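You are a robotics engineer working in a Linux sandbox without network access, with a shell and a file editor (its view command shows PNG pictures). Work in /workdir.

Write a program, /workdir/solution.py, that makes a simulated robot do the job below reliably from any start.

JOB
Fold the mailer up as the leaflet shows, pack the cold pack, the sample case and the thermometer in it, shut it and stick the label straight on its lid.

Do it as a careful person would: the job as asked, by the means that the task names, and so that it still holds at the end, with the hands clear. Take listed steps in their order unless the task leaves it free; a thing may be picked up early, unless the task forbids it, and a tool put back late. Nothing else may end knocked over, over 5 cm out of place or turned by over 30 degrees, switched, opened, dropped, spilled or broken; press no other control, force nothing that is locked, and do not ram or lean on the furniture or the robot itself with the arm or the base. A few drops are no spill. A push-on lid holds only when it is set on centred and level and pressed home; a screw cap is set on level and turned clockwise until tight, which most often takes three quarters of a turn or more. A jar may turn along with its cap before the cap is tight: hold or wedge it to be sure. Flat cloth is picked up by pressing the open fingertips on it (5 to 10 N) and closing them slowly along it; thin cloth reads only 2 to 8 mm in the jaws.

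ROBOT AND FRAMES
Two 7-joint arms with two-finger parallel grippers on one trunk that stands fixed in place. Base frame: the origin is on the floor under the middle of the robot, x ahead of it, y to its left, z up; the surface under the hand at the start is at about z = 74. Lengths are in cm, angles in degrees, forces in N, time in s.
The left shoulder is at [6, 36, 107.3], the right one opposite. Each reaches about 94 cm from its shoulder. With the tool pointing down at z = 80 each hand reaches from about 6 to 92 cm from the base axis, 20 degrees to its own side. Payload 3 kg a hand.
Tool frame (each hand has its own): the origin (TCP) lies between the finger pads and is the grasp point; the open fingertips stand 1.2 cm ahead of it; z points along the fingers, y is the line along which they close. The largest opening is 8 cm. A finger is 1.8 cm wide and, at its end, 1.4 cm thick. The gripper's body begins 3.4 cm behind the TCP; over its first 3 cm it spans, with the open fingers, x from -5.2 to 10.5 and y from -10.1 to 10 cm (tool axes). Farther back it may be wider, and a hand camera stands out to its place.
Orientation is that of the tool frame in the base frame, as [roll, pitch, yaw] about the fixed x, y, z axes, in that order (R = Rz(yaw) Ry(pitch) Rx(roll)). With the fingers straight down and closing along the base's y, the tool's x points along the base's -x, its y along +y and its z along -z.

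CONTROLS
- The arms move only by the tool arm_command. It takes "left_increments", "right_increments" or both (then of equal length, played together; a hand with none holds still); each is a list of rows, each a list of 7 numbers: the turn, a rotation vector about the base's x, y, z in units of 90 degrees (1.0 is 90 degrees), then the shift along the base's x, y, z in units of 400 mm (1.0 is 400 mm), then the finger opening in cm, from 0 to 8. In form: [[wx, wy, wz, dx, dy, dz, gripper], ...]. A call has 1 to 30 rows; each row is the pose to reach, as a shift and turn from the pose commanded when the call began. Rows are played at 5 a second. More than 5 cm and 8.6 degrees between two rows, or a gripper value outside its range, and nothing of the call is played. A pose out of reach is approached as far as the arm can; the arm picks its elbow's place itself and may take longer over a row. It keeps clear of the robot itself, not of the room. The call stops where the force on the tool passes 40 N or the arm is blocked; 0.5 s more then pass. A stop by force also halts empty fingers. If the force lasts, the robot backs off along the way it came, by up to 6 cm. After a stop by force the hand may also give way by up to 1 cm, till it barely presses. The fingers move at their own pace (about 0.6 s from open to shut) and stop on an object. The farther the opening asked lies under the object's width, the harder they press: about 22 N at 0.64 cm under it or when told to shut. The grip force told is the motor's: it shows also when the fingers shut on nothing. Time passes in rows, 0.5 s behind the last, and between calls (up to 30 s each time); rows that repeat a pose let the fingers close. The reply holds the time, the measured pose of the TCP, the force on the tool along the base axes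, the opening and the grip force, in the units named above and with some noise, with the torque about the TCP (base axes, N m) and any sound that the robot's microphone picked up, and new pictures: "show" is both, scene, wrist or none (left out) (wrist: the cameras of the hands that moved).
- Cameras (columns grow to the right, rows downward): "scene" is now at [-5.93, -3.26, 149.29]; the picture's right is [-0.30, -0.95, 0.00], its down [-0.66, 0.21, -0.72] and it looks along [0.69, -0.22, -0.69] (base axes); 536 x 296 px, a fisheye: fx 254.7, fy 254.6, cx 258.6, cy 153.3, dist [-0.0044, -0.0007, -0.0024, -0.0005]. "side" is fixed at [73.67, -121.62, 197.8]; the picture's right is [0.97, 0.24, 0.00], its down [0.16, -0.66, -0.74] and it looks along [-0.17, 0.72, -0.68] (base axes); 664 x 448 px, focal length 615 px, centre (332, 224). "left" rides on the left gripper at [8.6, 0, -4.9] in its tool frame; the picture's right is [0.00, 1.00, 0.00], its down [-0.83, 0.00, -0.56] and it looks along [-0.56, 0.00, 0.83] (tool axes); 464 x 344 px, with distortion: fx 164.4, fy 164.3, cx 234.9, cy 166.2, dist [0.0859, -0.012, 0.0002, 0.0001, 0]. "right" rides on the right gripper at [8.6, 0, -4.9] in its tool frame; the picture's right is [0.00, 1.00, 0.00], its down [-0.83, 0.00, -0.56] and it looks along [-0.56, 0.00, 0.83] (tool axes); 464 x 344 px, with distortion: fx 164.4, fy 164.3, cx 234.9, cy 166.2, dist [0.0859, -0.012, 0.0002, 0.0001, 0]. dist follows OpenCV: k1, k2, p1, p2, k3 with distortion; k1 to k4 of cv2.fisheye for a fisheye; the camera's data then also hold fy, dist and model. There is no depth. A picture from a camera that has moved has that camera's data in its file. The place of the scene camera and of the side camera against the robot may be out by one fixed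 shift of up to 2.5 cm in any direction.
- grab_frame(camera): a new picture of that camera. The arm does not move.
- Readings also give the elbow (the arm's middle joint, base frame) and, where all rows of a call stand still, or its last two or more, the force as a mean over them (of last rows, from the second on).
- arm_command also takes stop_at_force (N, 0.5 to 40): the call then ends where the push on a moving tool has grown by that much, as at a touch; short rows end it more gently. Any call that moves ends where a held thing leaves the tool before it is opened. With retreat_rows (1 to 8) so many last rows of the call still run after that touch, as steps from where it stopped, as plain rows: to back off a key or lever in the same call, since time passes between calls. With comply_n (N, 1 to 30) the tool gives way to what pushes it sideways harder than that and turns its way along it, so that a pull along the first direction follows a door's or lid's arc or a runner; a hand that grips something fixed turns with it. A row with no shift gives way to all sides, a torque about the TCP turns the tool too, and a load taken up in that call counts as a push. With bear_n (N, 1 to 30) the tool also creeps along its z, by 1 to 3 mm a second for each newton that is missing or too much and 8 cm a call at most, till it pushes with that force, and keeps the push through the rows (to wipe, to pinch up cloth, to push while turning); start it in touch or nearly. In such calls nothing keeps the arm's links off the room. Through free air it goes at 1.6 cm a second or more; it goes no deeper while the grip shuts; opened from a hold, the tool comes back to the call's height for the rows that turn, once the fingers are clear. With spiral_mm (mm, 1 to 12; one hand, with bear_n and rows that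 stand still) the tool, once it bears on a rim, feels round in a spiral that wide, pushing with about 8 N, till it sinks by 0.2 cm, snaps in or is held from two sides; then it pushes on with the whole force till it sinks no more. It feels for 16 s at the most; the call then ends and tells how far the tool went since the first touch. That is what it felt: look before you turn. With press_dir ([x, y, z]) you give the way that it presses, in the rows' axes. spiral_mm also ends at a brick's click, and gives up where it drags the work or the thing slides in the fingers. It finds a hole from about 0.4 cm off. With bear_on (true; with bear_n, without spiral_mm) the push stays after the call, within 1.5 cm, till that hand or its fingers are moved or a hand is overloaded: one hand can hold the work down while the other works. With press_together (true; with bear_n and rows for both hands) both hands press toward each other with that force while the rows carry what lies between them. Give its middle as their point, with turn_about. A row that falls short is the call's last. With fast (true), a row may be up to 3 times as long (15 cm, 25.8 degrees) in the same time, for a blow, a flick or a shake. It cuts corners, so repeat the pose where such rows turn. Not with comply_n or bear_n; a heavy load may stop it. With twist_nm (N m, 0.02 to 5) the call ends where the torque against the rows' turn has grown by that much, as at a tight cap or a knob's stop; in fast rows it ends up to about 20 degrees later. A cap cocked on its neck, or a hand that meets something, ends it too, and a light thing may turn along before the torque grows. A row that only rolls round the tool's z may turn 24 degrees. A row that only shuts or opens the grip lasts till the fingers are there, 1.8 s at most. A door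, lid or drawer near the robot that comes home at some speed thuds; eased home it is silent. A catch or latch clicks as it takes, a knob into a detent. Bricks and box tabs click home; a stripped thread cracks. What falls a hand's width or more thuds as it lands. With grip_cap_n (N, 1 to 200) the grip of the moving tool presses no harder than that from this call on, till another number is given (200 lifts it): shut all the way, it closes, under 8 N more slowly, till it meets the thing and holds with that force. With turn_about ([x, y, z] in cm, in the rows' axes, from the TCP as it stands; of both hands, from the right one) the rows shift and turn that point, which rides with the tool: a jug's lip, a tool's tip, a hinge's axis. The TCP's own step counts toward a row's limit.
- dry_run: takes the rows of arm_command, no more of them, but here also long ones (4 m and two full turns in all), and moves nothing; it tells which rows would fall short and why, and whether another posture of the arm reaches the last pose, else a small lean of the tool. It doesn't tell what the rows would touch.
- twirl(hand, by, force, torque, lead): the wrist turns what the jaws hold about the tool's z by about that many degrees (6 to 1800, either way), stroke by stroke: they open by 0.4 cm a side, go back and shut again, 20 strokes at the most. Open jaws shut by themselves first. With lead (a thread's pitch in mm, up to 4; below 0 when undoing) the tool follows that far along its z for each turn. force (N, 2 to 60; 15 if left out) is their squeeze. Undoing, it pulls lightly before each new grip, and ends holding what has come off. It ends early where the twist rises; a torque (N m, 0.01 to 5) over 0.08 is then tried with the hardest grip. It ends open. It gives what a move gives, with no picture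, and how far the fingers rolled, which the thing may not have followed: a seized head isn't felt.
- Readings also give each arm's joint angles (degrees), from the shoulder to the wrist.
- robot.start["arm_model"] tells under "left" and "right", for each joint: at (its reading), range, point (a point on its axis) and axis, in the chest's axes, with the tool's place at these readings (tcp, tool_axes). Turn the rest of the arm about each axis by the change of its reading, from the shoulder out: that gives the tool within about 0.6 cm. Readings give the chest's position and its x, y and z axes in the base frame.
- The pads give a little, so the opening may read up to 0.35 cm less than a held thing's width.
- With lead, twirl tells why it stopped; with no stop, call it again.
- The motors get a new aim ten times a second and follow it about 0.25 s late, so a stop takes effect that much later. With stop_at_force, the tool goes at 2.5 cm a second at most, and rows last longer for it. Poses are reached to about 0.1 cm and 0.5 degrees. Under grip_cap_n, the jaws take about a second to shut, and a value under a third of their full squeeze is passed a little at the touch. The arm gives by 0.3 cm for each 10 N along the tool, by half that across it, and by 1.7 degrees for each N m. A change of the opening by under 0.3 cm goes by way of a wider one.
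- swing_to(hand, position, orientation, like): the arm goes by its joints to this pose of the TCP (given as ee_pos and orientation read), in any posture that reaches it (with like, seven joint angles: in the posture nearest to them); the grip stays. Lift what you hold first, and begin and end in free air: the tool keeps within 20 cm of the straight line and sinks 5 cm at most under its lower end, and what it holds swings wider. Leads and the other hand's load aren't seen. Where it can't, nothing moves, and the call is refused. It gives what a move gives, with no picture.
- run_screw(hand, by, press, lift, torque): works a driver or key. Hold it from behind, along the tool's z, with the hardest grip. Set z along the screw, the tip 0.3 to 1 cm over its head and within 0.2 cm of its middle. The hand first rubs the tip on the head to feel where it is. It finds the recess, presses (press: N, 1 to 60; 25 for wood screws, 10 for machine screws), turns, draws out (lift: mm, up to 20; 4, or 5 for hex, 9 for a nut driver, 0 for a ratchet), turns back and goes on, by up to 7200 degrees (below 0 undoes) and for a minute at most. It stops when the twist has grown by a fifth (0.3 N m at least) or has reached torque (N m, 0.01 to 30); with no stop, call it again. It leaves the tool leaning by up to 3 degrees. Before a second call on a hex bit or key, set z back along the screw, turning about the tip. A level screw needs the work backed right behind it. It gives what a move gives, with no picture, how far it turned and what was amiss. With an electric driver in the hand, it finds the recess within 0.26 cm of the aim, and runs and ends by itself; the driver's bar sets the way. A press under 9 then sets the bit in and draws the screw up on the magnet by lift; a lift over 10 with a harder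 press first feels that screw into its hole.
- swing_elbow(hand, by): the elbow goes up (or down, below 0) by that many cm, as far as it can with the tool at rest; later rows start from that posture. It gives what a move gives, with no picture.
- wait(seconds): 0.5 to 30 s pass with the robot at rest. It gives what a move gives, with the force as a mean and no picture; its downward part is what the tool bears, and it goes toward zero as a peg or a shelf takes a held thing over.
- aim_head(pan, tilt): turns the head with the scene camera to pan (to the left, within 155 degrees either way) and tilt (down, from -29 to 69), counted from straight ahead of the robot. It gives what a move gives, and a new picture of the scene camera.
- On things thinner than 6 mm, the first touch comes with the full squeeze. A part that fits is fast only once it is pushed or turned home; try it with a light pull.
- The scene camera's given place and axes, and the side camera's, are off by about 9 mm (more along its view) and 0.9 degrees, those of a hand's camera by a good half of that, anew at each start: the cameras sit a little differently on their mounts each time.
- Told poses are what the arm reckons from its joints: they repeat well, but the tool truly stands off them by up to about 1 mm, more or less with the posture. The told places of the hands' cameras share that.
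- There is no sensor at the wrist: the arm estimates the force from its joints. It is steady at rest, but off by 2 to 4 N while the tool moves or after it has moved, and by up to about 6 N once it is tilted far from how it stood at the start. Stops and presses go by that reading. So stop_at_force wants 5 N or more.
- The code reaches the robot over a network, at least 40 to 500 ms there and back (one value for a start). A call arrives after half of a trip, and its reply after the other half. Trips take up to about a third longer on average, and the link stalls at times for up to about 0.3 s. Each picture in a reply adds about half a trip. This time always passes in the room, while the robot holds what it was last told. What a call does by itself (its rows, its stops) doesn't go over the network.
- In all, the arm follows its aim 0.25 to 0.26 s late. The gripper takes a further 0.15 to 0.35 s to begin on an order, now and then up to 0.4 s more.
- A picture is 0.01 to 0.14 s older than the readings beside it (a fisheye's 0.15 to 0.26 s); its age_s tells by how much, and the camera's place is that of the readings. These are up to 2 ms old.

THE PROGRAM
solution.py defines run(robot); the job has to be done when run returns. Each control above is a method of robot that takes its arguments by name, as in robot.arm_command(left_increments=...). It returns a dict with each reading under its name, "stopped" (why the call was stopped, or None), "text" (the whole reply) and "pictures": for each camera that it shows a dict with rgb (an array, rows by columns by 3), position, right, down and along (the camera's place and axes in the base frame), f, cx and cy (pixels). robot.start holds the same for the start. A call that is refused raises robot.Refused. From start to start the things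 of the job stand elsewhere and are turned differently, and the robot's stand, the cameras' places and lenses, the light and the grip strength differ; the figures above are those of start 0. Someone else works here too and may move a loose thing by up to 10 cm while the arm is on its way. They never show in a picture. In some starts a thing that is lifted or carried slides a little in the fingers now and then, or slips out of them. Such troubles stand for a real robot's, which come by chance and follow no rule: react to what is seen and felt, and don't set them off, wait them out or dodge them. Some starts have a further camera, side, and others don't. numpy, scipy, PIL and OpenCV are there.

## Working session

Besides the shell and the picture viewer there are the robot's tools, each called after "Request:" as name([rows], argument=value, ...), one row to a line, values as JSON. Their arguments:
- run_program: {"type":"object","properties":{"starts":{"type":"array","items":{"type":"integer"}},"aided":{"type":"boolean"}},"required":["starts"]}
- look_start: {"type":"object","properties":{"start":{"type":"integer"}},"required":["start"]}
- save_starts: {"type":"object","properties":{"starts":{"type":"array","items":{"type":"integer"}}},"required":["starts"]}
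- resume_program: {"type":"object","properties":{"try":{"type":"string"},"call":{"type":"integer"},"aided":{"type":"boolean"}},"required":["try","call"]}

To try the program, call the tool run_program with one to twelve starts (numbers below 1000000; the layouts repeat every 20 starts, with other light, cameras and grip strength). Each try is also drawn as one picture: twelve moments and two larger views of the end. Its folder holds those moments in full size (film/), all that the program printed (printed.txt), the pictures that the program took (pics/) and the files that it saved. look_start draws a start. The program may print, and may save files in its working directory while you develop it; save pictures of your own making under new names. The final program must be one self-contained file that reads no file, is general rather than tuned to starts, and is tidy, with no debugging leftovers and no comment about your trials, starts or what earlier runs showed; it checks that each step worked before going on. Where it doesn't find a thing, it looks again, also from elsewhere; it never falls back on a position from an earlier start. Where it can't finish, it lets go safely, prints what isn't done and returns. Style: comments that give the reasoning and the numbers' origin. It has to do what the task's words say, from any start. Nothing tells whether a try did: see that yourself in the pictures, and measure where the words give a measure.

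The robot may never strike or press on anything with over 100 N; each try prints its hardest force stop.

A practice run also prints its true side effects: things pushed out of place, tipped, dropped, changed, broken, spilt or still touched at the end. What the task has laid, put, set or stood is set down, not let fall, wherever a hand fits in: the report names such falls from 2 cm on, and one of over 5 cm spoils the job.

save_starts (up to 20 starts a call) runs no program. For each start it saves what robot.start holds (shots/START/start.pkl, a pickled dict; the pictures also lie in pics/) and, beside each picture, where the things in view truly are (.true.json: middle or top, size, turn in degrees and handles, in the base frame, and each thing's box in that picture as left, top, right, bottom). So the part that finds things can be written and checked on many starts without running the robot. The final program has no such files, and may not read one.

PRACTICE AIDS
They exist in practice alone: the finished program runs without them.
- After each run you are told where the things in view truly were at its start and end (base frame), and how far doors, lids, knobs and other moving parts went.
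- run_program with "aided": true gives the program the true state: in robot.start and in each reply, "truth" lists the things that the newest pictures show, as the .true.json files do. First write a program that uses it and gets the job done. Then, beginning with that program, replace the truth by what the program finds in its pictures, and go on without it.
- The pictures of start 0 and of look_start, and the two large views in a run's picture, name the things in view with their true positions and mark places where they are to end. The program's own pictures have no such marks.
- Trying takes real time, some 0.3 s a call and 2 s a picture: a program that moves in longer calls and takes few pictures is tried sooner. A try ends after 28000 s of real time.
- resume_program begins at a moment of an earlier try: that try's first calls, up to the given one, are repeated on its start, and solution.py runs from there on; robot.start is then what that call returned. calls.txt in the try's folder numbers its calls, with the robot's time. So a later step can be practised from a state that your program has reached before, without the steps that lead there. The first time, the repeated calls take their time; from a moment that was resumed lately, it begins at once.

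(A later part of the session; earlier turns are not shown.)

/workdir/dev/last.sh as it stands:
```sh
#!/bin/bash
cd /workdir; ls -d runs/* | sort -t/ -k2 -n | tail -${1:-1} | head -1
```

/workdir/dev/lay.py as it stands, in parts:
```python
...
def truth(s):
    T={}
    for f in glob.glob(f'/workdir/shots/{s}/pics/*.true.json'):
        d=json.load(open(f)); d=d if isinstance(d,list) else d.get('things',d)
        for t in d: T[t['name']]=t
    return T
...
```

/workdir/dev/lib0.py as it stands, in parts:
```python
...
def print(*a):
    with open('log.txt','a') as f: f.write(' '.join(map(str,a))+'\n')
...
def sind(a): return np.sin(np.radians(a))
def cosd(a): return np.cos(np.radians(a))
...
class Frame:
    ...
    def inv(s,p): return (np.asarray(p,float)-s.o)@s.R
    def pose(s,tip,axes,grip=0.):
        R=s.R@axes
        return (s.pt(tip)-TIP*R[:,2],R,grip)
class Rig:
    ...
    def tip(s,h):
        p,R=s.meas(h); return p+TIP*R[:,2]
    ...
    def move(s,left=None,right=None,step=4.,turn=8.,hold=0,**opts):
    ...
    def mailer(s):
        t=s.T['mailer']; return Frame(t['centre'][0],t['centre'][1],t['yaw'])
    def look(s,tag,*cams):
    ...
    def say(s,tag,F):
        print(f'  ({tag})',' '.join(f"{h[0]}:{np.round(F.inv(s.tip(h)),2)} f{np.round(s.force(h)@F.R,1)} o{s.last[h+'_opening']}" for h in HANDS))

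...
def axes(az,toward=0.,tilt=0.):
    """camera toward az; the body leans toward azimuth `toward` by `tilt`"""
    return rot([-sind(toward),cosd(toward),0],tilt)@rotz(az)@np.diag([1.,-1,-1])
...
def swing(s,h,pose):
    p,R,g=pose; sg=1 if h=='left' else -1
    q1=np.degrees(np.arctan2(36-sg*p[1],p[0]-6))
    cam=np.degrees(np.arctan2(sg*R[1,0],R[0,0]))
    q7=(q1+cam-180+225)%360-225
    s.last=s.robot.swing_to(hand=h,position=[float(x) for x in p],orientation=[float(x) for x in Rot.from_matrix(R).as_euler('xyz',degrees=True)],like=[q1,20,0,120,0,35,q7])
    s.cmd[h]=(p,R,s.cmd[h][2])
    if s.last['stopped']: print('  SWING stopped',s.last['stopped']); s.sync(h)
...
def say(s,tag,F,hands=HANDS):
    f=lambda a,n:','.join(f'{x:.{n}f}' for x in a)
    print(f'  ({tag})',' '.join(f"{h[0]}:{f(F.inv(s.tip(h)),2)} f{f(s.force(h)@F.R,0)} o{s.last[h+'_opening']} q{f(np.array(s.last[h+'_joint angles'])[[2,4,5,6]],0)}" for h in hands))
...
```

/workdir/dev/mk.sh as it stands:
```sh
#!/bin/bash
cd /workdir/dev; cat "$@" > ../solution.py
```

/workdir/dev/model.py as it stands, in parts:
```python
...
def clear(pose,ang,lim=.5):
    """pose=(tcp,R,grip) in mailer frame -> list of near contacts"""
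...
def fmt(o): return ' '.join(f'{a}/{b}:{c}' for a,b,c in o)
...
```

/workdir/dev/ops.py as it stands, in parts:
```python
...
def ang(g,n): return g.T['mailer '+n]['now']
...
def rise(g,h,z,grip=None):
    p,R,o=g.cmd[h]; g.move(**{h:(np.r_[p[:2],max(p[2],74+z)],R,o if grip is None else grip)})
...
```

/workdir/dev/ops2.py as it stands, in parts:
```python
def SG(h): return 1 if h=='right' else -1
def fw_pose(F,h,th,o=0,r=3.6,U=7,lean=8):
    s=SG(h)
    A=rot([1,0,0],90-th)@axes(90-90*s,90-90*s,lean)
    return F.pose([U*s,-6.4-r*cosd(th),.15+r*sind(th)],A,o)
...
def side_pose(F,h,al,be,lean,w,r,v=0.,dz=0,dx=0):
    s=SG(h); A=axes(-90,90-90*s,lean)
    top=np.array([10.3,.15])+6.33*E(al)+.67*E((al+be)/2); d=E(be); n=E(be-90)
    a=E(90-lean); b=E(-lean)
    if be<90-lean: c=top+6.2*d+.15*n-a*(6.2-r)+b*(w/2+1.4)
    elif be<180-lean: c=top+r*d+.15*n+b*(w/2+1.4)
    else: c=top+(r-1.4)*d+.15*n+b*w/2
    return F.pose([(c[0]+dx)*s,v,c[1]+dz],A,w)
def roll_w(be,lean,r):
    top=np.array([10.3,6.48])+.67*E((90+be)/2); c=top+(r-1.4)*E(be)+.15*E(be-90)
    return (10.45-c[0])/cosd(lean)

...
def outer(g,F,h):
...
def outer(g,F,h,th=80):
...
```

View /workdir/pics/lay.png

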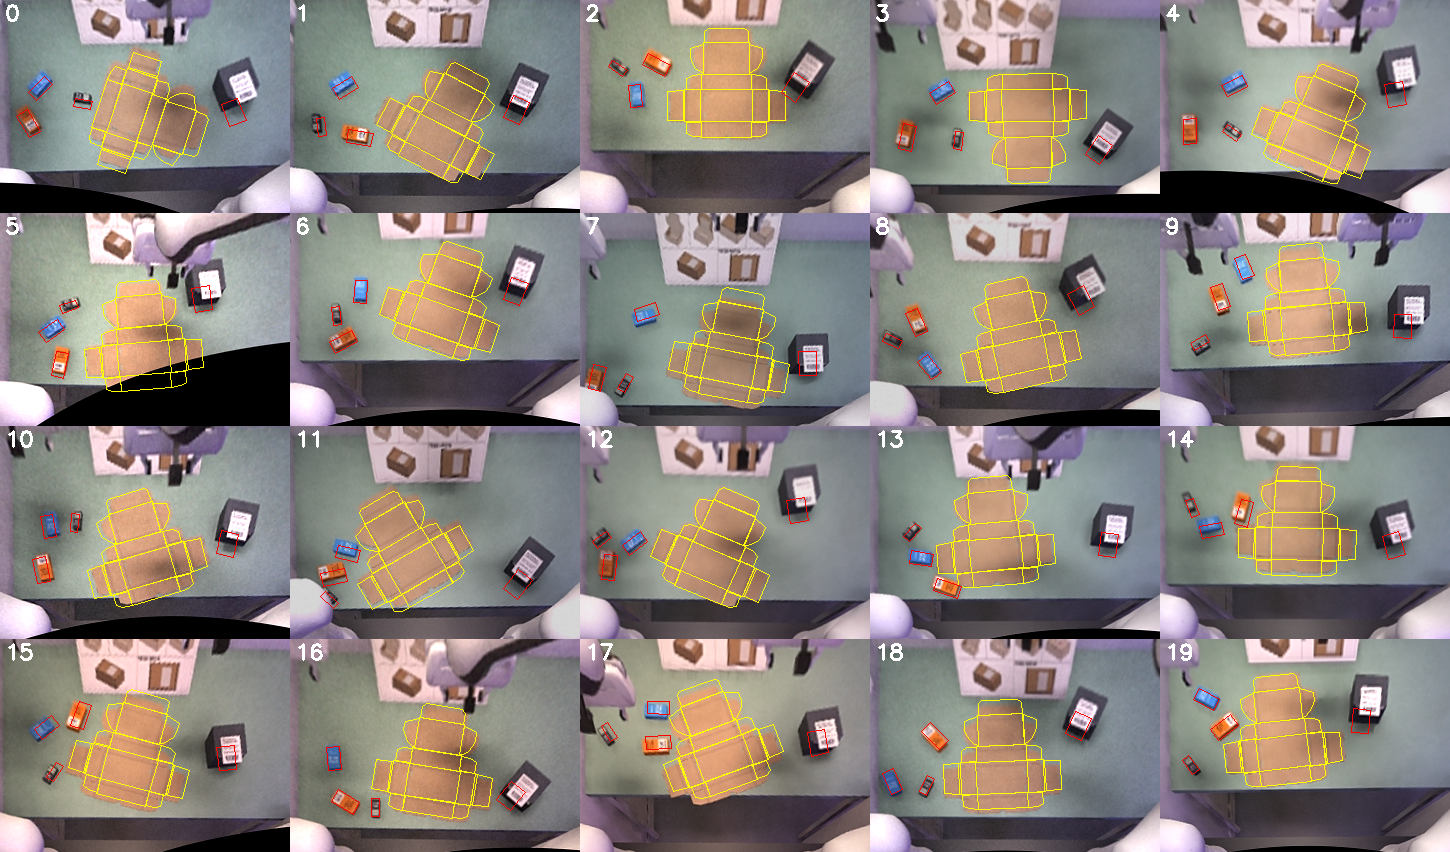

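```bash
cd /workdir; ls runs/033_start14; tail -5 runs/033_start14/calls.txt; cat runs/033_start14/log.txt | tail -8; cat dev/lay.py; ls pics
```

```text
calls.txt
film
film.png
log.txt
pics
printed.txt
solution.py
v01_start_right.png
v02_roll_right.png
v03_roll_side.png
v04_roll_right.png
v05_roll_side.png
v06_roll_right.png
v07_roll_side.png
v08_close_right.png
v09_close_side.png
v10_close_right.png
v11_close_side.png
v12_lean_right.png
v13_lean_side.png
v14_lean_right.png
v15_lean_side.png
v16_lean_right.png
v17_lean_side.png
v18_lean_right.png
v19_lean_side.png
v20_lean_right.png
v21_lean_side.png
v22_lean_right.png
v23_lean_side.png
v24_lean_right.png
v25_lean_side.png
v26_free_right.png
v27_free_side.png
210 260.9 s grab_frame
211 261.2 s grab_frame
212 264.0 s arm_command
213 264.2 s grab_frame
214 264.6 s grab_frame
   TEXT ['heard: click, click']
  (0) l:-12.00,0.13,5.32 f-6,1,11 o1.09 q44,48,16,-111 r:10.00,0.05,3.14 f5,-1,1 o0.92 q-8,10,23,32
[lean] t=255.9 M [48.6, 6.5, 74.2] -91.0 0 LBE=63.0 LFE=65.8 LLW=-0.7 LOW=0.7 RBE=89.8 RFE=89.9 RIW=100.1 ROW=90.3 RWT=80.2
  (-4) l:-12.03,0.13,5.29 f-8,-0,10 o1.06 q44,48,16,-111 r:10.04,0.03,3.33 f4,-1,3 o0.92 q-11,6,27,36
[lean] t=258.3 M [48.6, 6.5, 74.3] -91.0 1 LBE=63.3 LFE=66.1 LLW=-0.7 LOW=1.2 RBE=90.0 RFE=90.0 RIW=100.1 ROW=90.4 RWT=80.2
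  (0) l:-12.00,0.13,5.32 f-5,-0,10 o1.09 q44,48,16,-111 r:10.05,0.02,3.16 f3,-0,0 o0.92 q-8,9,23,32
[lean] t=260.7 M [48.6, 6.5, 74.3] -91.0 1 LBE=63.2 LFE=66.1 LLW=-0.7 LOW=1.2 RBE=89.6 RFE=89.6 RIW=100.2 ROW=89.7 RWT=80.1
[free] t=264.0 M [48.6, 6.5, 74.2] -91.0 1 LBE=63.1 LFE=66.0 LLW=-0.7 LOW=1.2 RBE=89.6 RFE=89.6 RIW=99.1 ROW=89.6 RWT=80.2
import json,glob,numpy as np,cv2
import model as M
def truth(s):
    T={}
    for f in glob.glob(f'/workdir/shots/{s}/pics/*.true.json'):
        d=json.load(open(f)); d=d if isinstance(d,list) else d.get('things',d)
        for t in d: T[t['name']]=t
    return T
if __name__=='__main__':
    import cam
    ims=[]
    for s in range(20):
        f=sorted(glob.glob(f'/workdir/shots/{s}/pics/*scene.png'))[0]
        im=cam.ortho(cam.load(f),(0,0),-90,(-56,60),(10,95),74,.4)[:,:,::-1].copy()
        im=np.clip(im*(130/im.mean()),0,255).astype('u1')
        px=lambda P:np.round(np.c_[(56-P[:,1])/.4,(95-P[:,0])/.4]).astype('i4')
        T=truth(s)
        for n,t in T.items():
            if n in('cold pack','sample case','thermometer','label','mailer'):
                a=np.radians(t['yaw']); R=np.array([[np.cos(a),-np.sin(a)],[np.sin(a),np.cos(a)]]); c=np.array(t['centre'][:2])
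                polys=[np.array(p[3]) for p in M.PAN.values()] if n=='mailer' else [np.array([(-1,-1),(1,-1),(1,1),(-1,1)])*np.array(t['size'][:2])/2]
                for p in polys: cv2.polylines(im,[px(p@R.T+c)],True,(0,255,255) if n=='mailer' else (0,0,255))
        cv2.putText(im,str(s),(5,20),0,.7,(255,255,255),2); ims.append(im)
    cv2.imwrite('/workdir/pics/lay.png',np.vstack([np.hstack(ims[i:i+5]) for i in range(0,20,5)]))
all0.png
all1.png
lay.png
m.png
m2.png
s0.png
s1.png
s2.png
s3.png
s4.png
s5.png
s6.png
s7.png
s8.png
s9.png
```

```bash
cd /workdir; cat dev/mont.py; python3 dev/mont.py pics/m.png 2 1.2 0 runs/033_start14/v27_free_side.png runs/033_start14/v26_free_right.png; python3 - <<'E'
import sys; sys.path.insert(0,'dev')
from lay import truth
for n,t in truth(14).items(): print(n,t)
E
```

```text
import sys
from PIL import Image
def mont(files,out,cols=3,scale=1.0,rot=0):
    ims=[Image.open(f).convert('RGB') for f in files]
    ims=[i.rotate(rot).resize((int(i.width*scale),int(i.height*scale)),Image.LANCZOS) for i in ims]
    w=max(i.width for i in ims);h=max(i.height for i in ims)
    W=Image.new('RGB',(w*min(cols,len(ims)),h*((len(ims)+cols-1)//cols)))
    for k,i in enumerate(ims): W.paste(i,((k%cols)*w,(k//cols)*h))
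    W.save(out)
if __name__=='__main__':
    mont(sys.argv[5:],sys.argv[1],int(sys.argv[2]),float(sys.argv[3]),int(sys.argv[4]))
mailer {'name': 'mailer', 'centre': [47.9, 1.3, 74.1], 'size': [20.6, 12.8, 0.3], 'yaw': -91.0, 'tilt': 0, 'foot_top_z': [74.0, 74.3], 'box': [-15, 48, 129, 134]}
cold pack {'name': 'cold pack', 'centre': [53.4, 35.4, 74.9], 'size': [5.0, 9.0, 1.8], 'yaw': -168.0, 'tilt': 0, 'foot_top_z': [74.0, 75.8], 'box': [223, 113, 271, 146]}
mailer inside {'name': 'mailer inside', 'top': [48.3, 1.3, 74.3], 'size': [16.2, 10.1], 'yaw': -91.0}
sample case {'name': 'sample case', 'centre': [60.3, 22.5, 75.0], 'size': [5.2, 10.0, 2.0], 'yaw': -105.0, 'tilt': 0, 'foot_top_z': [74.0, 76.0], 'box': [174, 136, 203, 181]}
thermometer {'name': 'thermometer', 'centre': [62.5, 43.3, 74.8], 'size': [3.2, 7.0, 1.6], 'yaw': 110.0, 'tilt': 0, 'foot_top_z': [74.0, 75.6], 'box': [269, 151, 290, 181]}
label {'name': 'label', 'centre': [47.3, -37.3, 81.5], 'size': [7.0, 9.5, 0.0], 'yaw': -74.0, 'tilt': 0, 'foot_top_z': [81.4, 81.6]}
mailer left inner wall {'name': 'mailer left inner wall', 'centre': [48.4, 21.7, 74.1], 'handles': [[48.5, 24.0, 74.1]], 'moves': 'turns', 'axis': [1.0, -0.03, 0.0], 'pivot': [48.3, 18.6, 74.1], 'now': 0.0, 'shut_open': [90.0, 0.0], 'box': [145, 62, 195, 134]}
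mailer right back ear {'name': 'mailer right back ear', 'centre': [57.0, -11.8, 74.1], 'handles': [[56.5, -14.1, 74.1]], 'moves': 'turns', 'axis': [-1.0, 0.03, 0.0], 'pivot': [57.2, -8.9, 74.1], 'now': 0.0, 'shut_open': [90.0, 0.0], 'box': [-12, 131, 36, 158]}
mailer left wall top {'name': 'mailer left wall top', 'centre': [48.3, 18.3, 74.1], 'moves': 'turns', 'axis': [1.0, -0.03, 0.0], 'pivot': [48.3, 17.9, 74.1], 'now': 0.0, 'shut_open': [90.0, 0.0], 'box': [141, 61, 165, 134]}
mailer right outer wall {'name': 'mailer right outer wall', 'centre': [47.5, -12.2, 74.1], 'moves': 'turns', 'axis': [-1.0, 0.03, 0.0], 'pivot': [47.6, -9.0, 74.1], 'now': 0.0, 'shut_open': [90.0, 0.0], 'box': [-13, 100, 12, 132]}
mailer right wall top {'name': 'mailer right wall top', 'centre': [47.4, -15.7, 74.1], 'moves': 'turns', 'axis': [-1.0, 0.03, 0.0], 'pivot': [47.5, -15.3, 74.1], 'now': 0.0, 'shut_open': [90.0, 0.0]}
mailer right lid wing {'name': 'mailer right lid wing', 'centre': [66.7, -10.7, 74.1], 'handles': [[68.0, -13.0, 74.1]], 'moves': 'turns', 'axis': [-1.0, 0.03, 0.0], 'pivot': [66.4, -8.4, 74.1], 'now': 0.0, 'shut_open': [90.0, 0.0], 'box': [30, 160, 72, 200]}
mailer right inner wall {'name': 'mailer right inner wall', 'centre': [47.4, -19.1, 74.1], 'handles': [[47.3, -21.4, 74.1]], 'moves': 'turns', 'axis': [-1.0, 0.03, 0.0], 'pivot': [47.4, -16.0, 74.1], 'now': 0.0, 'shut_open': [90.0, 0.0]}
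mailer back wall {'name': 'mailer back wall', 'centre': [57.4, 1.1, 74.1], 'moves': 'turns', 'axis': [-0.03, -1.0, 0.0], 'pivot': [54.3, 1.1, 74.1], 'now': -0.0, 'shut_open': [90.0, 0.0], 'box': [15, 131, 138, 161]}
mailer left outer wall {'name': 'mailer left outer wall', 'centre': [48.2, 14.8, 74.1], 'moves': 'turns', 'axis': [1.0, -0.03, 0.0], 'pivot': [48.1, 11.6, 74.1], 'now': 0.0, 'shut_open': [90.0, 0.0], 'box': [98, 55, 162, 136]}
mailer lid {'name': 'mailer lid', 'centre': [66.8, 0.8, 74.1], 'moves': 'turns', 'axis': [-0.03, -1.0, 0.0], 'pivot': [60.6, 1.0, 74.1], 'now': -0.0, 'shut_open': [90.0, 0.0], 'box': [41, 159, 150, 202]}
```

View /workdir/pics/m.png

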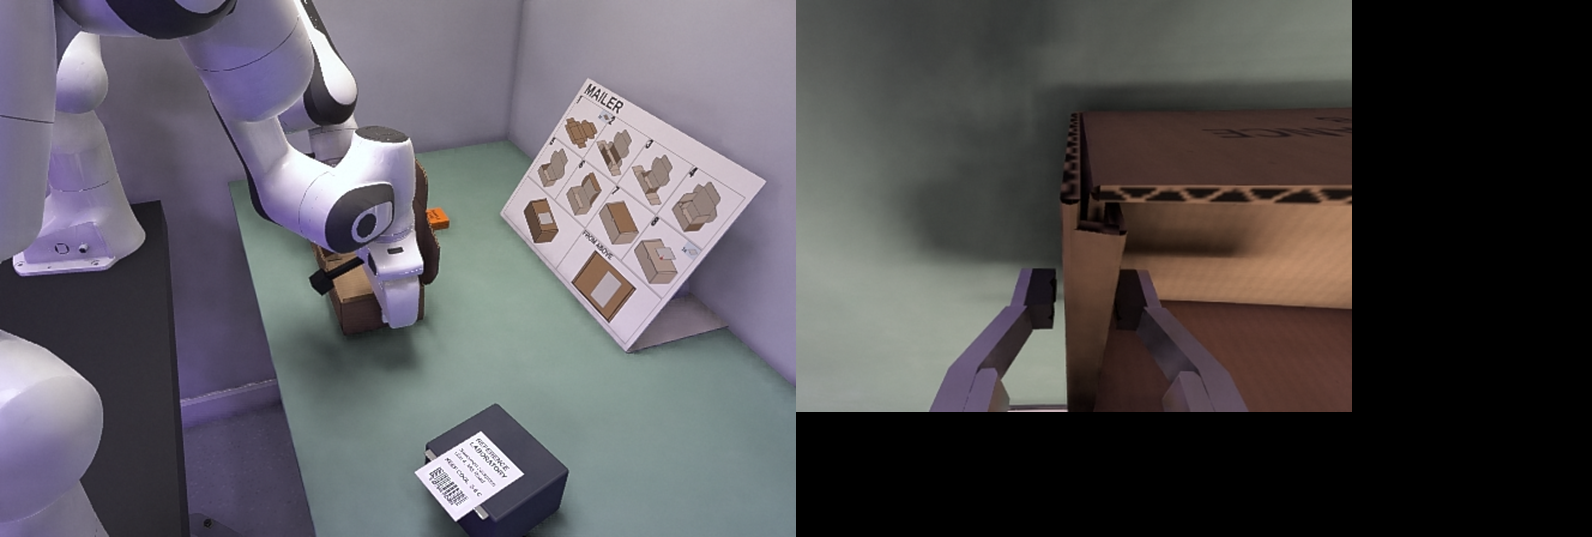

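```bash
cd /workdir; cut -c1-220 runs/026_start14/log.txt | head -50; sed -n 1,60p runs/026_start14/calls.txt | tr '\n' ';'
```

```text
  (hold) l:-2.79,1.50,0.79 f-1,-3,15 o0.0 q29,34,24,-95 r:2.34,-14.41,0.36 f-0,-1,1 o0.0 q1,-5,11,-33
  (edge) l:-2.80,1.65,0.82 f-2,1,13 o0.0 q29,34,24,-95 r:2.46,-13.79,0.12 f1,-7,-0 o0.0 q2,-5,11,-34
  (10) l:-2.82,1.73,0.80 f-2,2,14 o0.0 q29,34,24,-95 r:2.52,-13.61,1.05 f1,-5,-2 o0.0 q2,-4,12,-35
[stroke] t=23.8 M [48.2, 1.3, 74.1] -91.0 0 FW=8.5
  (20) l:-2.83,1.83,0.88 f-1,2,14 o0.0 q29,34,24,-95 r:2.55,-13.34,2.03 f2,-6,-3 o0.0 q3,-4,14,-35
[stroke] t=25.6 M [48.3, 1.3, 74.3] -91.0 1 BW=1.1 FW=13.9
  (30) l:-2.87,1.90,0.91 f-1,5,13 o0.0 q29,34,24,-95 r:2.57,-12.89,3.01 f4,-7,-1 o0.0 q3,-4,15,-36
[stroke] t=27.5 M [48.4, 1.3, 74.3] -90.0 1 BW=0.9 FW=23.4
  (40) l:-2.86,1.92,0.84 f-2,5,12 o0.0 q29,34,24,-95 r:2.55,-12.20,3.90 f2,-8,0 o0.0 q4,-4,17,-37
[stroke] t=29.3 M [48.4, 1.3, 74.1] -90.0 0 FW=35.7
[rest] t=31.5 M [48.5, 1.3, 74.1] -90.0 0 FW=10.6
  (peak) l:-2.82,1.39,0.83 f-2,6,12 o0.0 q29,34,24,-95 r:2.37,-9.21,5.22 f-0,-5,4 o0.0 q4,-4,20,-41
[peak] t=36.5 M [48.6, 1.3, 74.1] -89.0 0 FW=75.2
[rest] t=38.8 M [48.5, 1.3, 74.1] -89.0 0 FW=33.2
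  (pinch) l:-2.80,1.30,0.83 f-3,4,14 o0.0 q29,34,24,-95 r:4.01,-7.31,3.74 f-2,1,2 o0.26 q-19,-41,4,-7
[pinch] t=42.3 M [48.7, 1.3, 74.1] -89.0 0 FW=73.4
  (80) l:-4.10,17.29,0.77 f-1,3,9 o0.0 q19,21,37,-86 r:3.99,4.03,16.40 f2,-4,3 o0.26 q12,-4,43,-53
[at80] t=53.8 M [53.8, 1.4, 80.4] -88.0 77 BW=76.3 FW=15.9
  (140) l:-27.93,19.00,14.98 f-2,0,-0 o0.0 q17,20,58,-100 r:4.07,17.91,12.11 f0,2,12 o0.26 q12,2,89,-64
[at140] t=60.6 M [59.9, 1.4, 78.5] -89.0 139 BW=137.5 FW=-23.0 L=1.7 ROW=-2.2
  (0) l:-27.92,19.02,14.97 f-2,1,0 o0.0 q17,20,58,-100 r:3.94,-7.24,3.78 f-0,-1,6 o0.26 q-15,-46,6,-4
[at0] t=67.5 M [48.8, 1.3, 74.1] -89.0 0 BW=56.4 FW=73.7
  (held) l:-27.92,19.01,14.96 f-1,2,1 o0.0 q17,20,58,-100 r:3.92,-6.91,3.85 f-1,1,9 o0.26 q-1,-35,10,-16
[end] t=71.2 M [48.8, 1.3, 74.1] -89.0 0 BW=56.4 FW=79.1
  (ear) l:-7.71,-3.11,4.02 f-22,11,-2 o0.0 q13,-14,2,-2 r:4.38,-7.47,3.86 f16,-9,12 o0.26 q-2,-37,8,-17
[peak] t=81.6 M [48.4, 1.0, 74.1] -88.0 0 BW=56.6 FW=78.3 LFE=131.3
[rest] t=84.9 M [48.6, 1.3, 74.1] -89.0 0 BW=56.7 FW=79.3 LFE=68.7
   RESYNC left 1.24 None
   RESYNC left 10.24 stopped in row 4 (left hand): the force on the tool passed its limit at 40 N (the readings are from after the stop); the commanded pose is now the measured one
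  (ear) l:-15.17,10.95,3.10 f-9,4,6 o1.25 q29,23,-10,-55 r:4.56,-7.53,3.89 f6,-3,5 o0.26 q0,-34,11,-17
[peak] t=89.9 M [48.3, 0.5, 74.2] -91.0 0 FW=80.7 LBE=1.2 LFE=68.6 LLW=-0.6
[rest] t=94.0 M [48.3, 0.7, 74.2] -90.0 0 BW=64.6 FW=80.0 LBE=67.7 LFE=68.3 LLW=-0.7
[end] t=94.0 M [48.3, 0.7, 74.2] -90.0 0 BW=64.6 FW=80.0 LBE=67.7 LFE=68.3 LLW=-0.7
1 3.3 s swing_to;2 5.9 s swing_to;3 7.6 s arm_command;4 10.2 s arm_command;5 11.1 s arm_command;6 13.4 s arm_command;7 15.8 s arm_command;8 17.6 s arm_command;9 18.8 s arm_command;10 19.7 s arm_command;11 22.2 s arm_command;12 23.8 s arm_command;13 24.0 s grab_frame;14 25.6 s arm_command;15 25.8 s grab_frame;16 27.5 s arm_command;17 27.7 s grab_frame;18 29.3 s arm_command;19 29.5 s grab_frame;20 31.5 s arm_command;21 31.8 s grab_frame;22 32.8 s arm_command;23 36.5 s arm_command;24 36.7 s grab_frame;25 38.8 s arm_command;26 39.0 s grab_frame;27 40.6 s arm_command;28 42.3 s arm_command;29 42.5 s grab_frame;30 43.6 s arm_command;31 45.3 s arm_command;32 48.1 s arm_command;33 49.7 s arm_command;34 53.8 s arm_command;35 54.0 s grab_frame;36 55.2 s arm_command;37 57.3 s arm_command;38 60.6 s arm_command;39 60.9 s grab_frame;40 67.5 s arm_command;41 67.7 s grab_frame;42 71.2 s arm_command;43 71.4 s grab_frame;44 71.7 s grab_frame;45 74.3 s swing_to;46 76.1 s arm_command;47 81.6 s arm_command;48 81.8 s grab_frame;49 83.8 s arm_command;50 84.9 s arm_command;51 85.1 s grab_frame;52 87.8 s arm_command;53 89.9 s arm_command;54 90.1 s grab_frame;55 92.9 s arm_command;56 94.0 s arm_command;57 94.3 s grab_frame;58 94.6 s grab_frame;
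```

```bash
cd /workdir; cat > dev/e14.py <<'E'
def run(robot):
    g=Rig(robot); F=Frame(48.5,1.3,-89); U=4
    def P(th,psi,o=0,r=3.6,dz=0):
        return F.pose([U,6.4-12.8*cosd(th)+r*sind(psi),.15+12.8*sind(th)+r*cosd(psi)-dz],axes(0,90,psi),o)
    psi=lambda t:np.interp(t,[0,30,80,137],[-15,0,0,25])
    def go(a,b,dz=.1): g.move(right=[P(t,psi(t),dz=dz) for t in np.linspace(a,b,int(abs(b-a)/5)+2)[1:]]); g.say(b,F,['right']); g.look(f'at{b}','right','side')
    a=80
    for b in (120,140,150,158,164,170):
        go(a,b); a=b
        if g.last['stopped']: break
    go(a,110,0); go(110,0,0)
E
dev/mk.sh lib0.py ops.py ops2.py e14.py
```

```text
(no output)
```

Request:
resume_program(try="026_start14", call=37, aided=true)

```text
start 14: the program ran to its end; ended at 80 s after 24 calls; force stops 0; side effects: send box front is still touched; picture: runs/034_start14/film.png
truly, at the start (base frame, cm): mailer middle [47.9, 1.3, 74.1], turned -91.0 degrees; cold pack middle [53.4, 35.4, 74.9], turned -168.0 degrees; mailer inside top [48.3, 1.3, 74.3], turned -91.0 degrees; sample case middle [60.3, 22.5, 75.0], turned -105.0 degrees; thermometer middle [62.5, 43.3, 74.8], turned 110.0 degrees; label middle [47.3, -37.3, 81.5], turned -74.0 degrees; mailer left inner wall middle [48.4, 21.7, 74.1], turned to 0.0 degrees (shut 90.0, open 0.0); mailer right back ear middle [57.0, -11.8, 74.1], turned to 0.0 degrees (shut 90.0, open 0.0); mailer left wall top middle [48.3, 18.3, 74.1], turned to 0.0 degrees (shut 90.0, open 0.0); mailer right outer wall middle [47.5, -12.2, 74.1], turned to 0.0 degrees (shut 90.0, open 0.0); mailer right wall top middle [47.4, -15.7, 74.1], turned to 0.0 degrees (shut 90.0, open 0.0); mailer right lid wing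 middle [66.7, -10.7, 74.1], turned to 0.0 degrees (shut 90.0, open 0.0); mailer right inner wall middle [47.4, -19.1, 74.1], turned to 0.0 degrees (shut 90.0, open 0.0); mailer back wall middle [57.4, 1.1, 74.1], turned to -0.0 degrees (shut 90.0, open 0.0); mailer left outer wall middle [48.2, 14.8, 74.1], turned to 0.0 degrees (shut 90.0, open 0.0); mailer lid middle [66.8, 0.8, 74.1], turned to -0.0 degrees (shut 90.0, open 0.0)
truly, at the end (base frame, cm): mailer middle [36.3, 1.1, 77.2], turned -89.0 degrees; cold pack middle [53.4, 35.4, 74.9], turned -168.0 degrees; mailer inside top [35.9, 1.1, 77.2], turned -89.0 degrees; sample case middle [62.1, 22.7, 75.0], turned -103.0 degrees; thermometer middle [62.5, 43.3, 74.8], turned 110.0 degrees; label middle [47.3, -37.3, 81.5], turned -74.0 degrees; mailer front wall middle [41.3, 1.2, 77.5], turned to -130.1 degrees (shut 90.0, open 0.0); mailer lid middle [39.4, 1.2, 74.1], turned to 65.2 degrees (shut 90.0, open 0.0); mailer right front ear middle [41.6, -11.7, 77.4], turned to 0.8 degrees (shut 90.0, open 0.0); mailer right lid wing middle [39.8, -10.4, 74.1], turned to 0.0 degrees (shut 90.0, open 0.0); mailer tuck flap middle [48.4, 1.3, 74.2], turned to 0.3 degrees (shut 90.0, open 0.0); mailer back wall middle [31.9, 1.0, 77.0], turned to 139.7 degrees (shut 90.0, open 0.0); mailer right outer wall middle [36.6, -12.4, 77.2], turned to -0.8 degrees (shut 90.0, open 0.0); mailer right back ear middle [31.7, -11.8, 77.0], turned to -7.7 degrees (shut 90.0, open 0.0); mailer right wall top middle [36.7, -15.9, 77.3], turned to -0.0 degrees (shut 90.0, open 0.0); mailer left lid wing middle [39.3, 12.7, 74.1], turned to -0.0 degrees (shut 90.0, open 0.0)
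truly, parts that move: mailer left inner wall turns from 90 (shut) to 0 (open) degrees: 0 at the start, 0 to 0 on the way, -0 at the end; mailer right back ear turns from 90 (shut) to 0 (open) degrees: 0 at the start, -11.8 to 0.1 on the way, -7.7 at the end; mailer left wall top turns from 90 (shut) to 0 (open) degrees: 0 at the start, -0.1 to 0 on the way, -0.1 at the end; mailer right outer wall turns from 90 (shut) to 0 (open) degrees: 0 at the start, -2.4 to 0.1 on the way, -0.8 at the end; mailer right wall top turns from 90 (shut) to 0 (open) degrees: 0 at the start, 0 to 0 on the way, -0 at the end; mailer right lid wing turns from 90 (shut) to 0 (open) degrees: 0 at the start, 0 to 0.6 on the way, 0 at the end; mailer right inner wall turns from 90 (shut) to 0 (open) degrees: 0 at the start, 0 to 0 on the way, -0 at the end; mailer back wall turns from 90 (shut) to 0 (open) degrees: -0 at the start, -0 to 141.7 on the way, 139.7 at the end
```

```bash
cd /workdir; cat $(dev/last.sh)/log.txt
```

```text
   RESYNC right 1.01 None
  (120) r:3.91,14.33,15.47 f-3,5,18 o0.26 q12,0,72,-62
[at120] t=59.8 M [59.0, 1.5, 80.0] -89.0 114 BW=114.1 FW=-6.9
  (140) r:4.19,17.63,11.33 f1,4,14 o0.26 q11,2,87,-63
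[at140] t=62.2 M [59.0, 1.3, 78.6] -90.0 148 BW=138.7 FW=-32.0 L=9.6 ROW=-2.4
  (150) r:4.26,18.71,9.27 f2,2,11 o0.26 q11,1,89,-64
[at150] t=64.2 M [59.3, 1.3, 78.5] -89.0 167 BW=139.8 FW=-50.1 L=27.4 ROW=-1.8
  (158) r:4.22,19.39,7.50 f3,2,8 o0.26 q11,1,91,-64
[at158] t=66.0 M [59.8, 1.3, 78.1] -89.0 180 BW=140.5 FW=-62.9 L=39.6 ROW=-0.8
  (164) r:4.25,19.85,6.14 f-1,3,7 o0.26 q11,0,92,-65
[at164] t=67.8 M [60.3, 1.3, 77.8] -89.0 171 BW=141.3 FW=-72.0 L=47.8 RBE=-9.4 ROW=-0.8
  (170) r:4.25,20.11,4.94 f1,-0,8 o0.26 q11,0,93,-65
[at170] t=69.5 M [60.7, 1.3, 77.5] -89.0 163 BW=141.7 FW=-79.9 L=55.6 RBE=-11.8 ROW=-0.8
   RESYNC right 1.02 None
  (110) r:4.07,11.21,14.74 f-0,2,1 o0.26 q12,-0,63,-60
[at110] t=73.5 M [54.0, 1.4, 80.8] -90.0 139 BW=115.6 FW=-34.9 L=23.1 RBE=-1.4 RLW=0.6 ROW=-0.7
  (0) r:3.93,-7.33,4.12 f-0,-1,15 o0.26 q-14,-46,6,-4
[at0] t=79.5 M [36.3, 1.1, 77.2] -89.0 155 BW=139.7 FW=-130.1 L=65.2 RBE=-7.6 RFE=0.8 ROW=-0.8
```

```bash
cd /workdir
cat > dev/t3.py <<'E'
import sys; sys.path.insert(0,'/workdir/dev')
import builtins
for f in('lib0','ops','ops2'): exec(open(f'/workdir/dev/{f}.py').read())
print=builtins.print
import model as M, arm
F0=Frame(0,0,0,0)
def ear_pose(F,h,f,wall,t,back=0,out_=0,dz=0):
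    s=SG(h); m=lambda a:a if s>0 else 180-a; I=lambda *y:np.interp(t,[0,40,90,130],y)
    A=axes(m(I(-52,-52,-62,-80)),m(I(-45,-45,-50,-65)),I(23,23,23,24)) if f>0 else axes(m(-20),m(I(-40,-20,0,0)),I(18,16,10,8))
    w=8 if f>0 else 0
    up=np.array([0,f*cosd(wall),sind(wall)]); inn=np.array([0,-f*sind(wall),cosd(wall)]); out=np.array([s,0,0.])
    pts=np.array([(x,y,-z) for x in(-.875,.875) for y in((-.7,.7) if w else (-1.4,1.4)) for z in(0,1.7)])@A.T
    n=inn*cosd(t)-out*sind(t); d=out*cosd(t)+inn*sind(t)
    return F.pose(np.array([(10+out_)*s,6.4*f,.15+dz])+up*(I(4.7,3.9,3.5,3.5) if f>0 else 3.5)+d*4.6-n*((pts@n).max()+.15+back)-(A[:,1]*s*4.7 if w else 0),A,w)
if __name__=='__main__':
  base=dict(FW=90,BW=87,LOW=90,LWT=80,LIW=100,LFE=90,LBE=90)
  for f,n,o in((-1,'RFE',dict(RBE=65)),(1,'RBE',dict(RFE=88)),(1,'RBE',dict(RFE=65)),(-1,'RFE',dict(RBE=88))):
    for t in (55,70,90,110,130,150,170):
        print(n,t,M.fmt(M.clear(ear_pose(F0,'right',f,90 if f<0 else 87,t),{**base,**o,n:max(t,65)},.3)))
E
python3 dev/t3.py
```

```text
RFE 55 
RFE 70 f+/RFE:-0.01 f-/RFE:-0.0
RFE 90 f+/RFE:-0.02 u+/RFE:0.18 body/RLW:-1.29
RFE 110 f+/RFE:0.01 u+/RFE:0.12 body/RLW:-1.7
RFE 130 f+/RFE:0.05 u+/RFE:0.15 body/RLW:-1.55
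RFE 150 body/L:-0.65 f+/RFE:-0.0 u+/RFE:0.02 body/RLW:-0.83
RFE 170 u+/FW:0.06 body/L:0.21 f+/RFE:0.01 u+/RFE:-0.21
RBE 55 box/RLW:0.25
RBE 70 f+/RBE:0.01 box/RLW:0.27
RBE 90 f+/RBE:0.06
RBE 110 f+/RBE:-0.02
RBE 130 f+/RBE:0.05
RBE 150 f+/RBE:0.02 box/RLW:-0.08
RBE 170 box/L:-0.34 f+/RBE:-0.02 box/RLW:-1.15
RBE 55 box/RLW:0.25
RBE 70 f+/RBE:0.01 box/RLW:0.27
RBE 90 f+/RBE:0.06
RBE 110 f+/RBE:-0.02
RBE 130 f+/RBE:0.05
RBE 150 f+/RBE:0.02 box/RLW:-0.08
RBE 170 box/L:-0.34 cam/RFE:0.09 f+/RBE:-0.02 box/RLW:-1.15
RFE 55 
RFE 70 f+/RFE:-0.01 f-/RFE:-0.0
RFE 90 f+/RFE:-0.02 u+/RFE:0.18 body/RLW:-1.29
RFE 110 f+/RFE:0.01 u+/RFE:0.12 body/RLW:-1.7
RFE 130 f+/RFE:0.05 u+/RFE:0.15 body/RLW:-1.55
RFE 150 body/L:-0.65 f+/RFE:-0.0 u+/RFE:0.02 body/RLW:-0.83
RFE 170 u+/FW:0.06 body/L:0.21 f+/RFE:0.01 u+/RFE:-0.21
```

```bash
cd /workdir; cat > dev/ops3.py <<'E'
def go(g,h,pose,**k):
    for i in range(3):
        g.move(**{h:pose},**k)
        if 'left the tool' not in str(g.last['stopped']): break
def ear_up_pose(F,h,f,t,back=0,out_=0,dz=0):
    s=SG(h); m=lambda a:a if s>0 else 180-a; I=lambda *y:np.interp(t,[40,90,130,170],y)
    A=axes(m(I(-52,-62,-80,-102)),m(I(-45,-50,-65,-78)),I(23,23,24,24)) if f>0 else axes(m(I(-70,-75,-85,-85)),m(I(-20,-10,20,50)),I(14,12,10,12))
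    n=np.array([-s*sind(t),-f*cosd(t),0]); d=np.array([s*cosd(t),-f*sind(t),0])
    pts=np.array([(x,y,-z) for x in(-.875,.875) for y in(-.7,.7) for z in(0,1.7)])@A.T
    return F.pose(np.array([(10+out_)*s,6.4*f+(.15 if f>0 else 0),3.75+dz])+d*4.6-n*((pts@n).max()+.15+back)-A[:,1]*s*4.7,A,8)
def ear_up(g,F,h,f,peak=171):
    P=lambda *a:ear_up_pose(F,h,f,*a)
    g.move(**{h:[P(55,.5,4,4),P(55,.5)]})
    g.move(**{h:[P(t) for t in np.linspace(60,peak,12)]},step=1); g.say('ear',F); g.look('peak',h,'side')
    g.move(**{h:[P(t) for t in np.linspace(peak-10,75,7)]+[P(75,0,3,2)]}); g.look('rest',h,'side')
def take_fw(g,F,h,th=90):
    g.swing(h,fw_pose(F,h,90,r=15,U=14) if 0 else F.pose([10*SG(h),-9,14],fw_pose(Frame(0,0,0),h,90)[1]))
    g.move(**{h:[fw_pose(F,h,th,4,9),fw_pose(F,h,th,4)]}); g.move(**{h:fw_pose(F,h,th,0)},hold=3); g.say('pinch',F)
def slide(g,F,h,G,th=90):
    g.move(**{h:[fw_pose(F,h,th,r=4),fw_pose(G,h,th,r=4),fw_pose(G,h,th,r=3.55)]},step=.8,turn=3); g.look('slid',h)
def roll(g,F,h):
    P=lambda *a,**k:side_pose(F,h,*a,**k); s=SG(h)
    g.move(**{h:P(40,45,25,4,4.8,dx=2)},hold=2)
    for st in [(45,65,30,4,4.8),(55,90,35,4,4.4),(75,120,35,4,4.4),(88,145,35,4,4.4)]+[(90,b,l,roll_w(b,l,r),r) for b,l,r in((165,35,4.4),(180,35,4.4),(200,28,4.4),(215,12,5),(225,4,5.5),(238,0,5.7))]:
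        go(g,h,P(*st),step=.6,turn=3); g.say(st[1],F); g.look('roll',h,'side')
    z=F.inv(g.tip(h))[2]
    for w,u in ((2.3,9.3),(0,9.5)):
        go(g,h,F.pose([u*s,0,z],axes(-90),w),hold=3); g.say(w,F); g.look('close',h,'side')
    for lean in (4,8,4,0):
        w=g.last[h+'_opening']
        go(g,h,F.pose([(10.45-w/2)*s,0,z+.1],axes(-90,90-90*s,lean),0),turn=1,hold=1); g.say(lean,F); g.look('lean',h,'side')
    p,R,_=g.cmd[h]
    g.move(**{h:(p,R,2.5)},hold=3); rise(g,h,11); g.look('free',h,'side')
E
cat > dev/t3.py <<'E'
import sys; sys.path.insert(0,'/workdir/dev')
import builtins
for f in('lib0','ops','ops2','ops3'): exec(open(f'/workdir/dev/{f}.py').read())
print=builtins.print
import model as M, arm
F0=Frame(0,0,0,0)
if __name__=='__main__':
  base=dict(FW=90,BW=87,LOW=90,LWT=80,LIW=100,LFE=90,LBE=90)
  for f,n,o in((-1,'RFE',dict(RBE=65)),(1,'RBE',dict(RFE=88))):
    for t in (55,70,90,110,130,150,171):
        print(n,t,M.fmt(M.clear(ear_up_pose(F0,'right',f,t),{**base,**o,n:max(t,65)},.4)))
E
python3 dev/t3.py
cat > dev/e15.py <<'E'
def run(robot):
    g=Rig(robot); g.look('start','right'); F=g.mailer()
    rise(g,'right',12); p,R,o=g.cmd['left']; g.move(left=(p-10*R[:,2],R,o)); g.look('free','left','side')
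    take_fw(g,g.mailer(),'right'); F=g.mailer()
    slide(g,F,'right',Frame(49,-4,-90)); F=g.mailer()
    g.swing('left',ear_up_pose(F,'left',-1,55,.5,6,8))
    ear_up(g,F,'left',-1); ear_up(g,F,'left',1)
    outer(g,g.mailer(),'left',90)
    if ang(g,'left outer wall')<20: return
    rise(g,'left',16); F=g.mailer(); g.move(left=side_pose(F,'left',40,45,25,4,4.8,dx=3,dz=7))
    roll(g,F,'left')
E
dev/mk.sh lib0.py ops.py ops2.py ops3.py e15.py
```

```text
RFE 55 
RFE 70 f+/RFE:0.06
RFE 90 f+/RFE:0.03
RFE 110 f+/RFE:0.01 u+/RFE:0.15
RFE 130 f+/RFE:0.02 u+/RFE:0.15
RFE 150 f+/RFE:0.03 u+/RFE:0.22
RFE 171 f+/RFE:0.03 u+/RFE:0.32
RBE 55 box/RLW:0.36
RBE 70 f+/RBE:-0.02 u+/RBE:0.21 box/RLW:0.35
RBE 90 f+/RBE:0.05
RBE 110 f+/RBE:0.02
RBE 130 f+/RBE:0.08
RBE 150 f+/RBE:-0.02
RBE 171 cam/FW:0.27 f+/RBE:0.07 box/RLW:0.23
```

Request:
resume_program(try="033_start14", call=214, aided=true)

```text
start 14: the program ran to its end; ended at 371 s after 100 calls; force stops 0; side effects: send box front is still touched; picture: runs/035_start14/film.png
truly, at the start (base frame, cm): mailer middle [47.9, 1.3, 74.1], turned -91.0 degrees; cold pack middle [53.4, 35.4, 74.9], turned -168.0 degrees; mailer inside top [48.3, 1.3, 74.3], turned -91.0 degrees; sample case middle [60.3, 22.5, 75.0], turned -105.0 degrees; thermometer middle [62.5, 43.3, 74.8], turned 110.0 degrees; label middle [47.3, -37.3, 81.5], turned -74.0 degrees; mailer left inner wall middle [48.4, 21.7, 74.1], turned to 0.0 degrees (shut 90.0, open 0.0); mailer right back ear middle [57.0, -11.8, 74.1], turned to 0.0 degrees (shut 90.0, open 0.0); mailer left wall top middle [48.3, 18.3, 74.1], turned to 0.0 degrees (shut 90.0, open 0.0); mailer right outer wall middle [47.5, -12.2, 74.1], turned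 to 0.0 degrees (shut 90.0, open 0.0); mailer right wall top middle [47.4, -15.7, 74.1], turned to 0.0 degrees (shut 90.0, open 0.0); mailer right lid wing middle [66.7, -10.7, 74.1], turned to 0.0 degrees (shut 90.0, open 0.0); mailer right inner wall middle [47.4, -19.1, 74.1], turned to 0.0 degrees (shut 90.0, open 0.0); mailer back wall middle [57.4, 1.1, 74.1], turned to -0.0 degrees (shut 90.0, open 0.0); mailer left outer wall middle [48.2, 14.8, 74.1], turned to 0.0 degrees (shut 90.0, open 0.0); mailer lid middle [66.8, 0.8, 74.1], turned to -0.0 degrees (shut 90.0, open 0.0)
truly, at the end (base frame, cm): mailer middle [49.0, -4.2, 74.2], turned -90.0 degrees; cold pack middle [53.4, 35.5, 74.9], turned -168.0 degrees; mailer inside top [49.4, -4.2, 74.3], turned -90.0 degrees; sample case middle [64.4, 22.6, 75.0], turned -92.0 degrees; thermometer middle [62.5, 43.3, 74.8], turned 110.0 degrees; label middle [47.3, -37.3, 81.5], turned -74.0 degrees; mailer left wall top middle [49.0, 5.8, 80.5], turned to 82.5 degrees (shut 90.0, open 0.0); mailer right inner wall middle [49.1, -13.8, 77.5], turned to 99.0 degrees (shut 90.0, open 0.0); mailer left lid wing middle [55.9, 7.4, 86.8], turned to -0.6 degrees (shut 90.0, open 0.0); mailer front wall middle [42.6, -4.2, 77.3], turned to 89.3 degrees (shut 90.0, open 0.0); mailer right wall top middle [49.1, -14.2, 80.5], turned to 80.3 degrees (shut 90.0, open 0.0); mailer right outer wall middle [49.1, -14.6, 77.3], turned to 89.6 degrees (shut 90.0, open 0.0); mailer left inner wall middle [49.0, 5.4, 77.4], turned to 96.8 degrees (shut 90.0, open 0.0); mailer left outer wall middle [49.0, 6.2, 77.3], turned to 89.6 degrees (shut 90.0, open 0.0); mailer left back ear middle [52.7, 5.8, 77.3], turned to 89.6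 degrees (shut 90.0, open 0.0); mailer left front ear middle [45.5, 5.8, 77.2], turned to 89.6 degrees (shut 90.0, open 0.0)
truly, parts that move: mailer left inner wall turns from 90 (shut) to 0 (open) degrees: 0 at the start, 0 to 102.4 on the way, 96.8 at the end; mailer right back ear turns from 90 (shut) to 0 (open) degrees: 0 at the start, 0 to 90 on the way, 89.6 at the end; mailer left wall top turns from 90 (shut) to 0 (open) degrees: 0 at the start, 0 to 99.8 on the way, 82.5 at the end; mailer right outer wall turns from 90 (shut) to 0 (open) degrees: 0 at the start, 0 to 90.4 on the way, 89.6 at the end; mailer right wall top turns from 90 (shut) to 0 (open) degrees: 0 at the start, 0 to 99.1 on the way, 80.3 at the end; mailer right lid wing turns from 90 (shut) to 0 (open) degrees: 0 at the start, -1.2 to 0 on the way, -1.1 at the end; mailer right inner wall turns from 90 (shut) to 0 (open) degrees: 0 at the start, 0 to 114.7 on the way, 99 at the end; mailer back wall turns from 90 (shut) to 0 (open) degrees: -0 at the start, -0 to 91.1 on the way, 88.2 at the end
```

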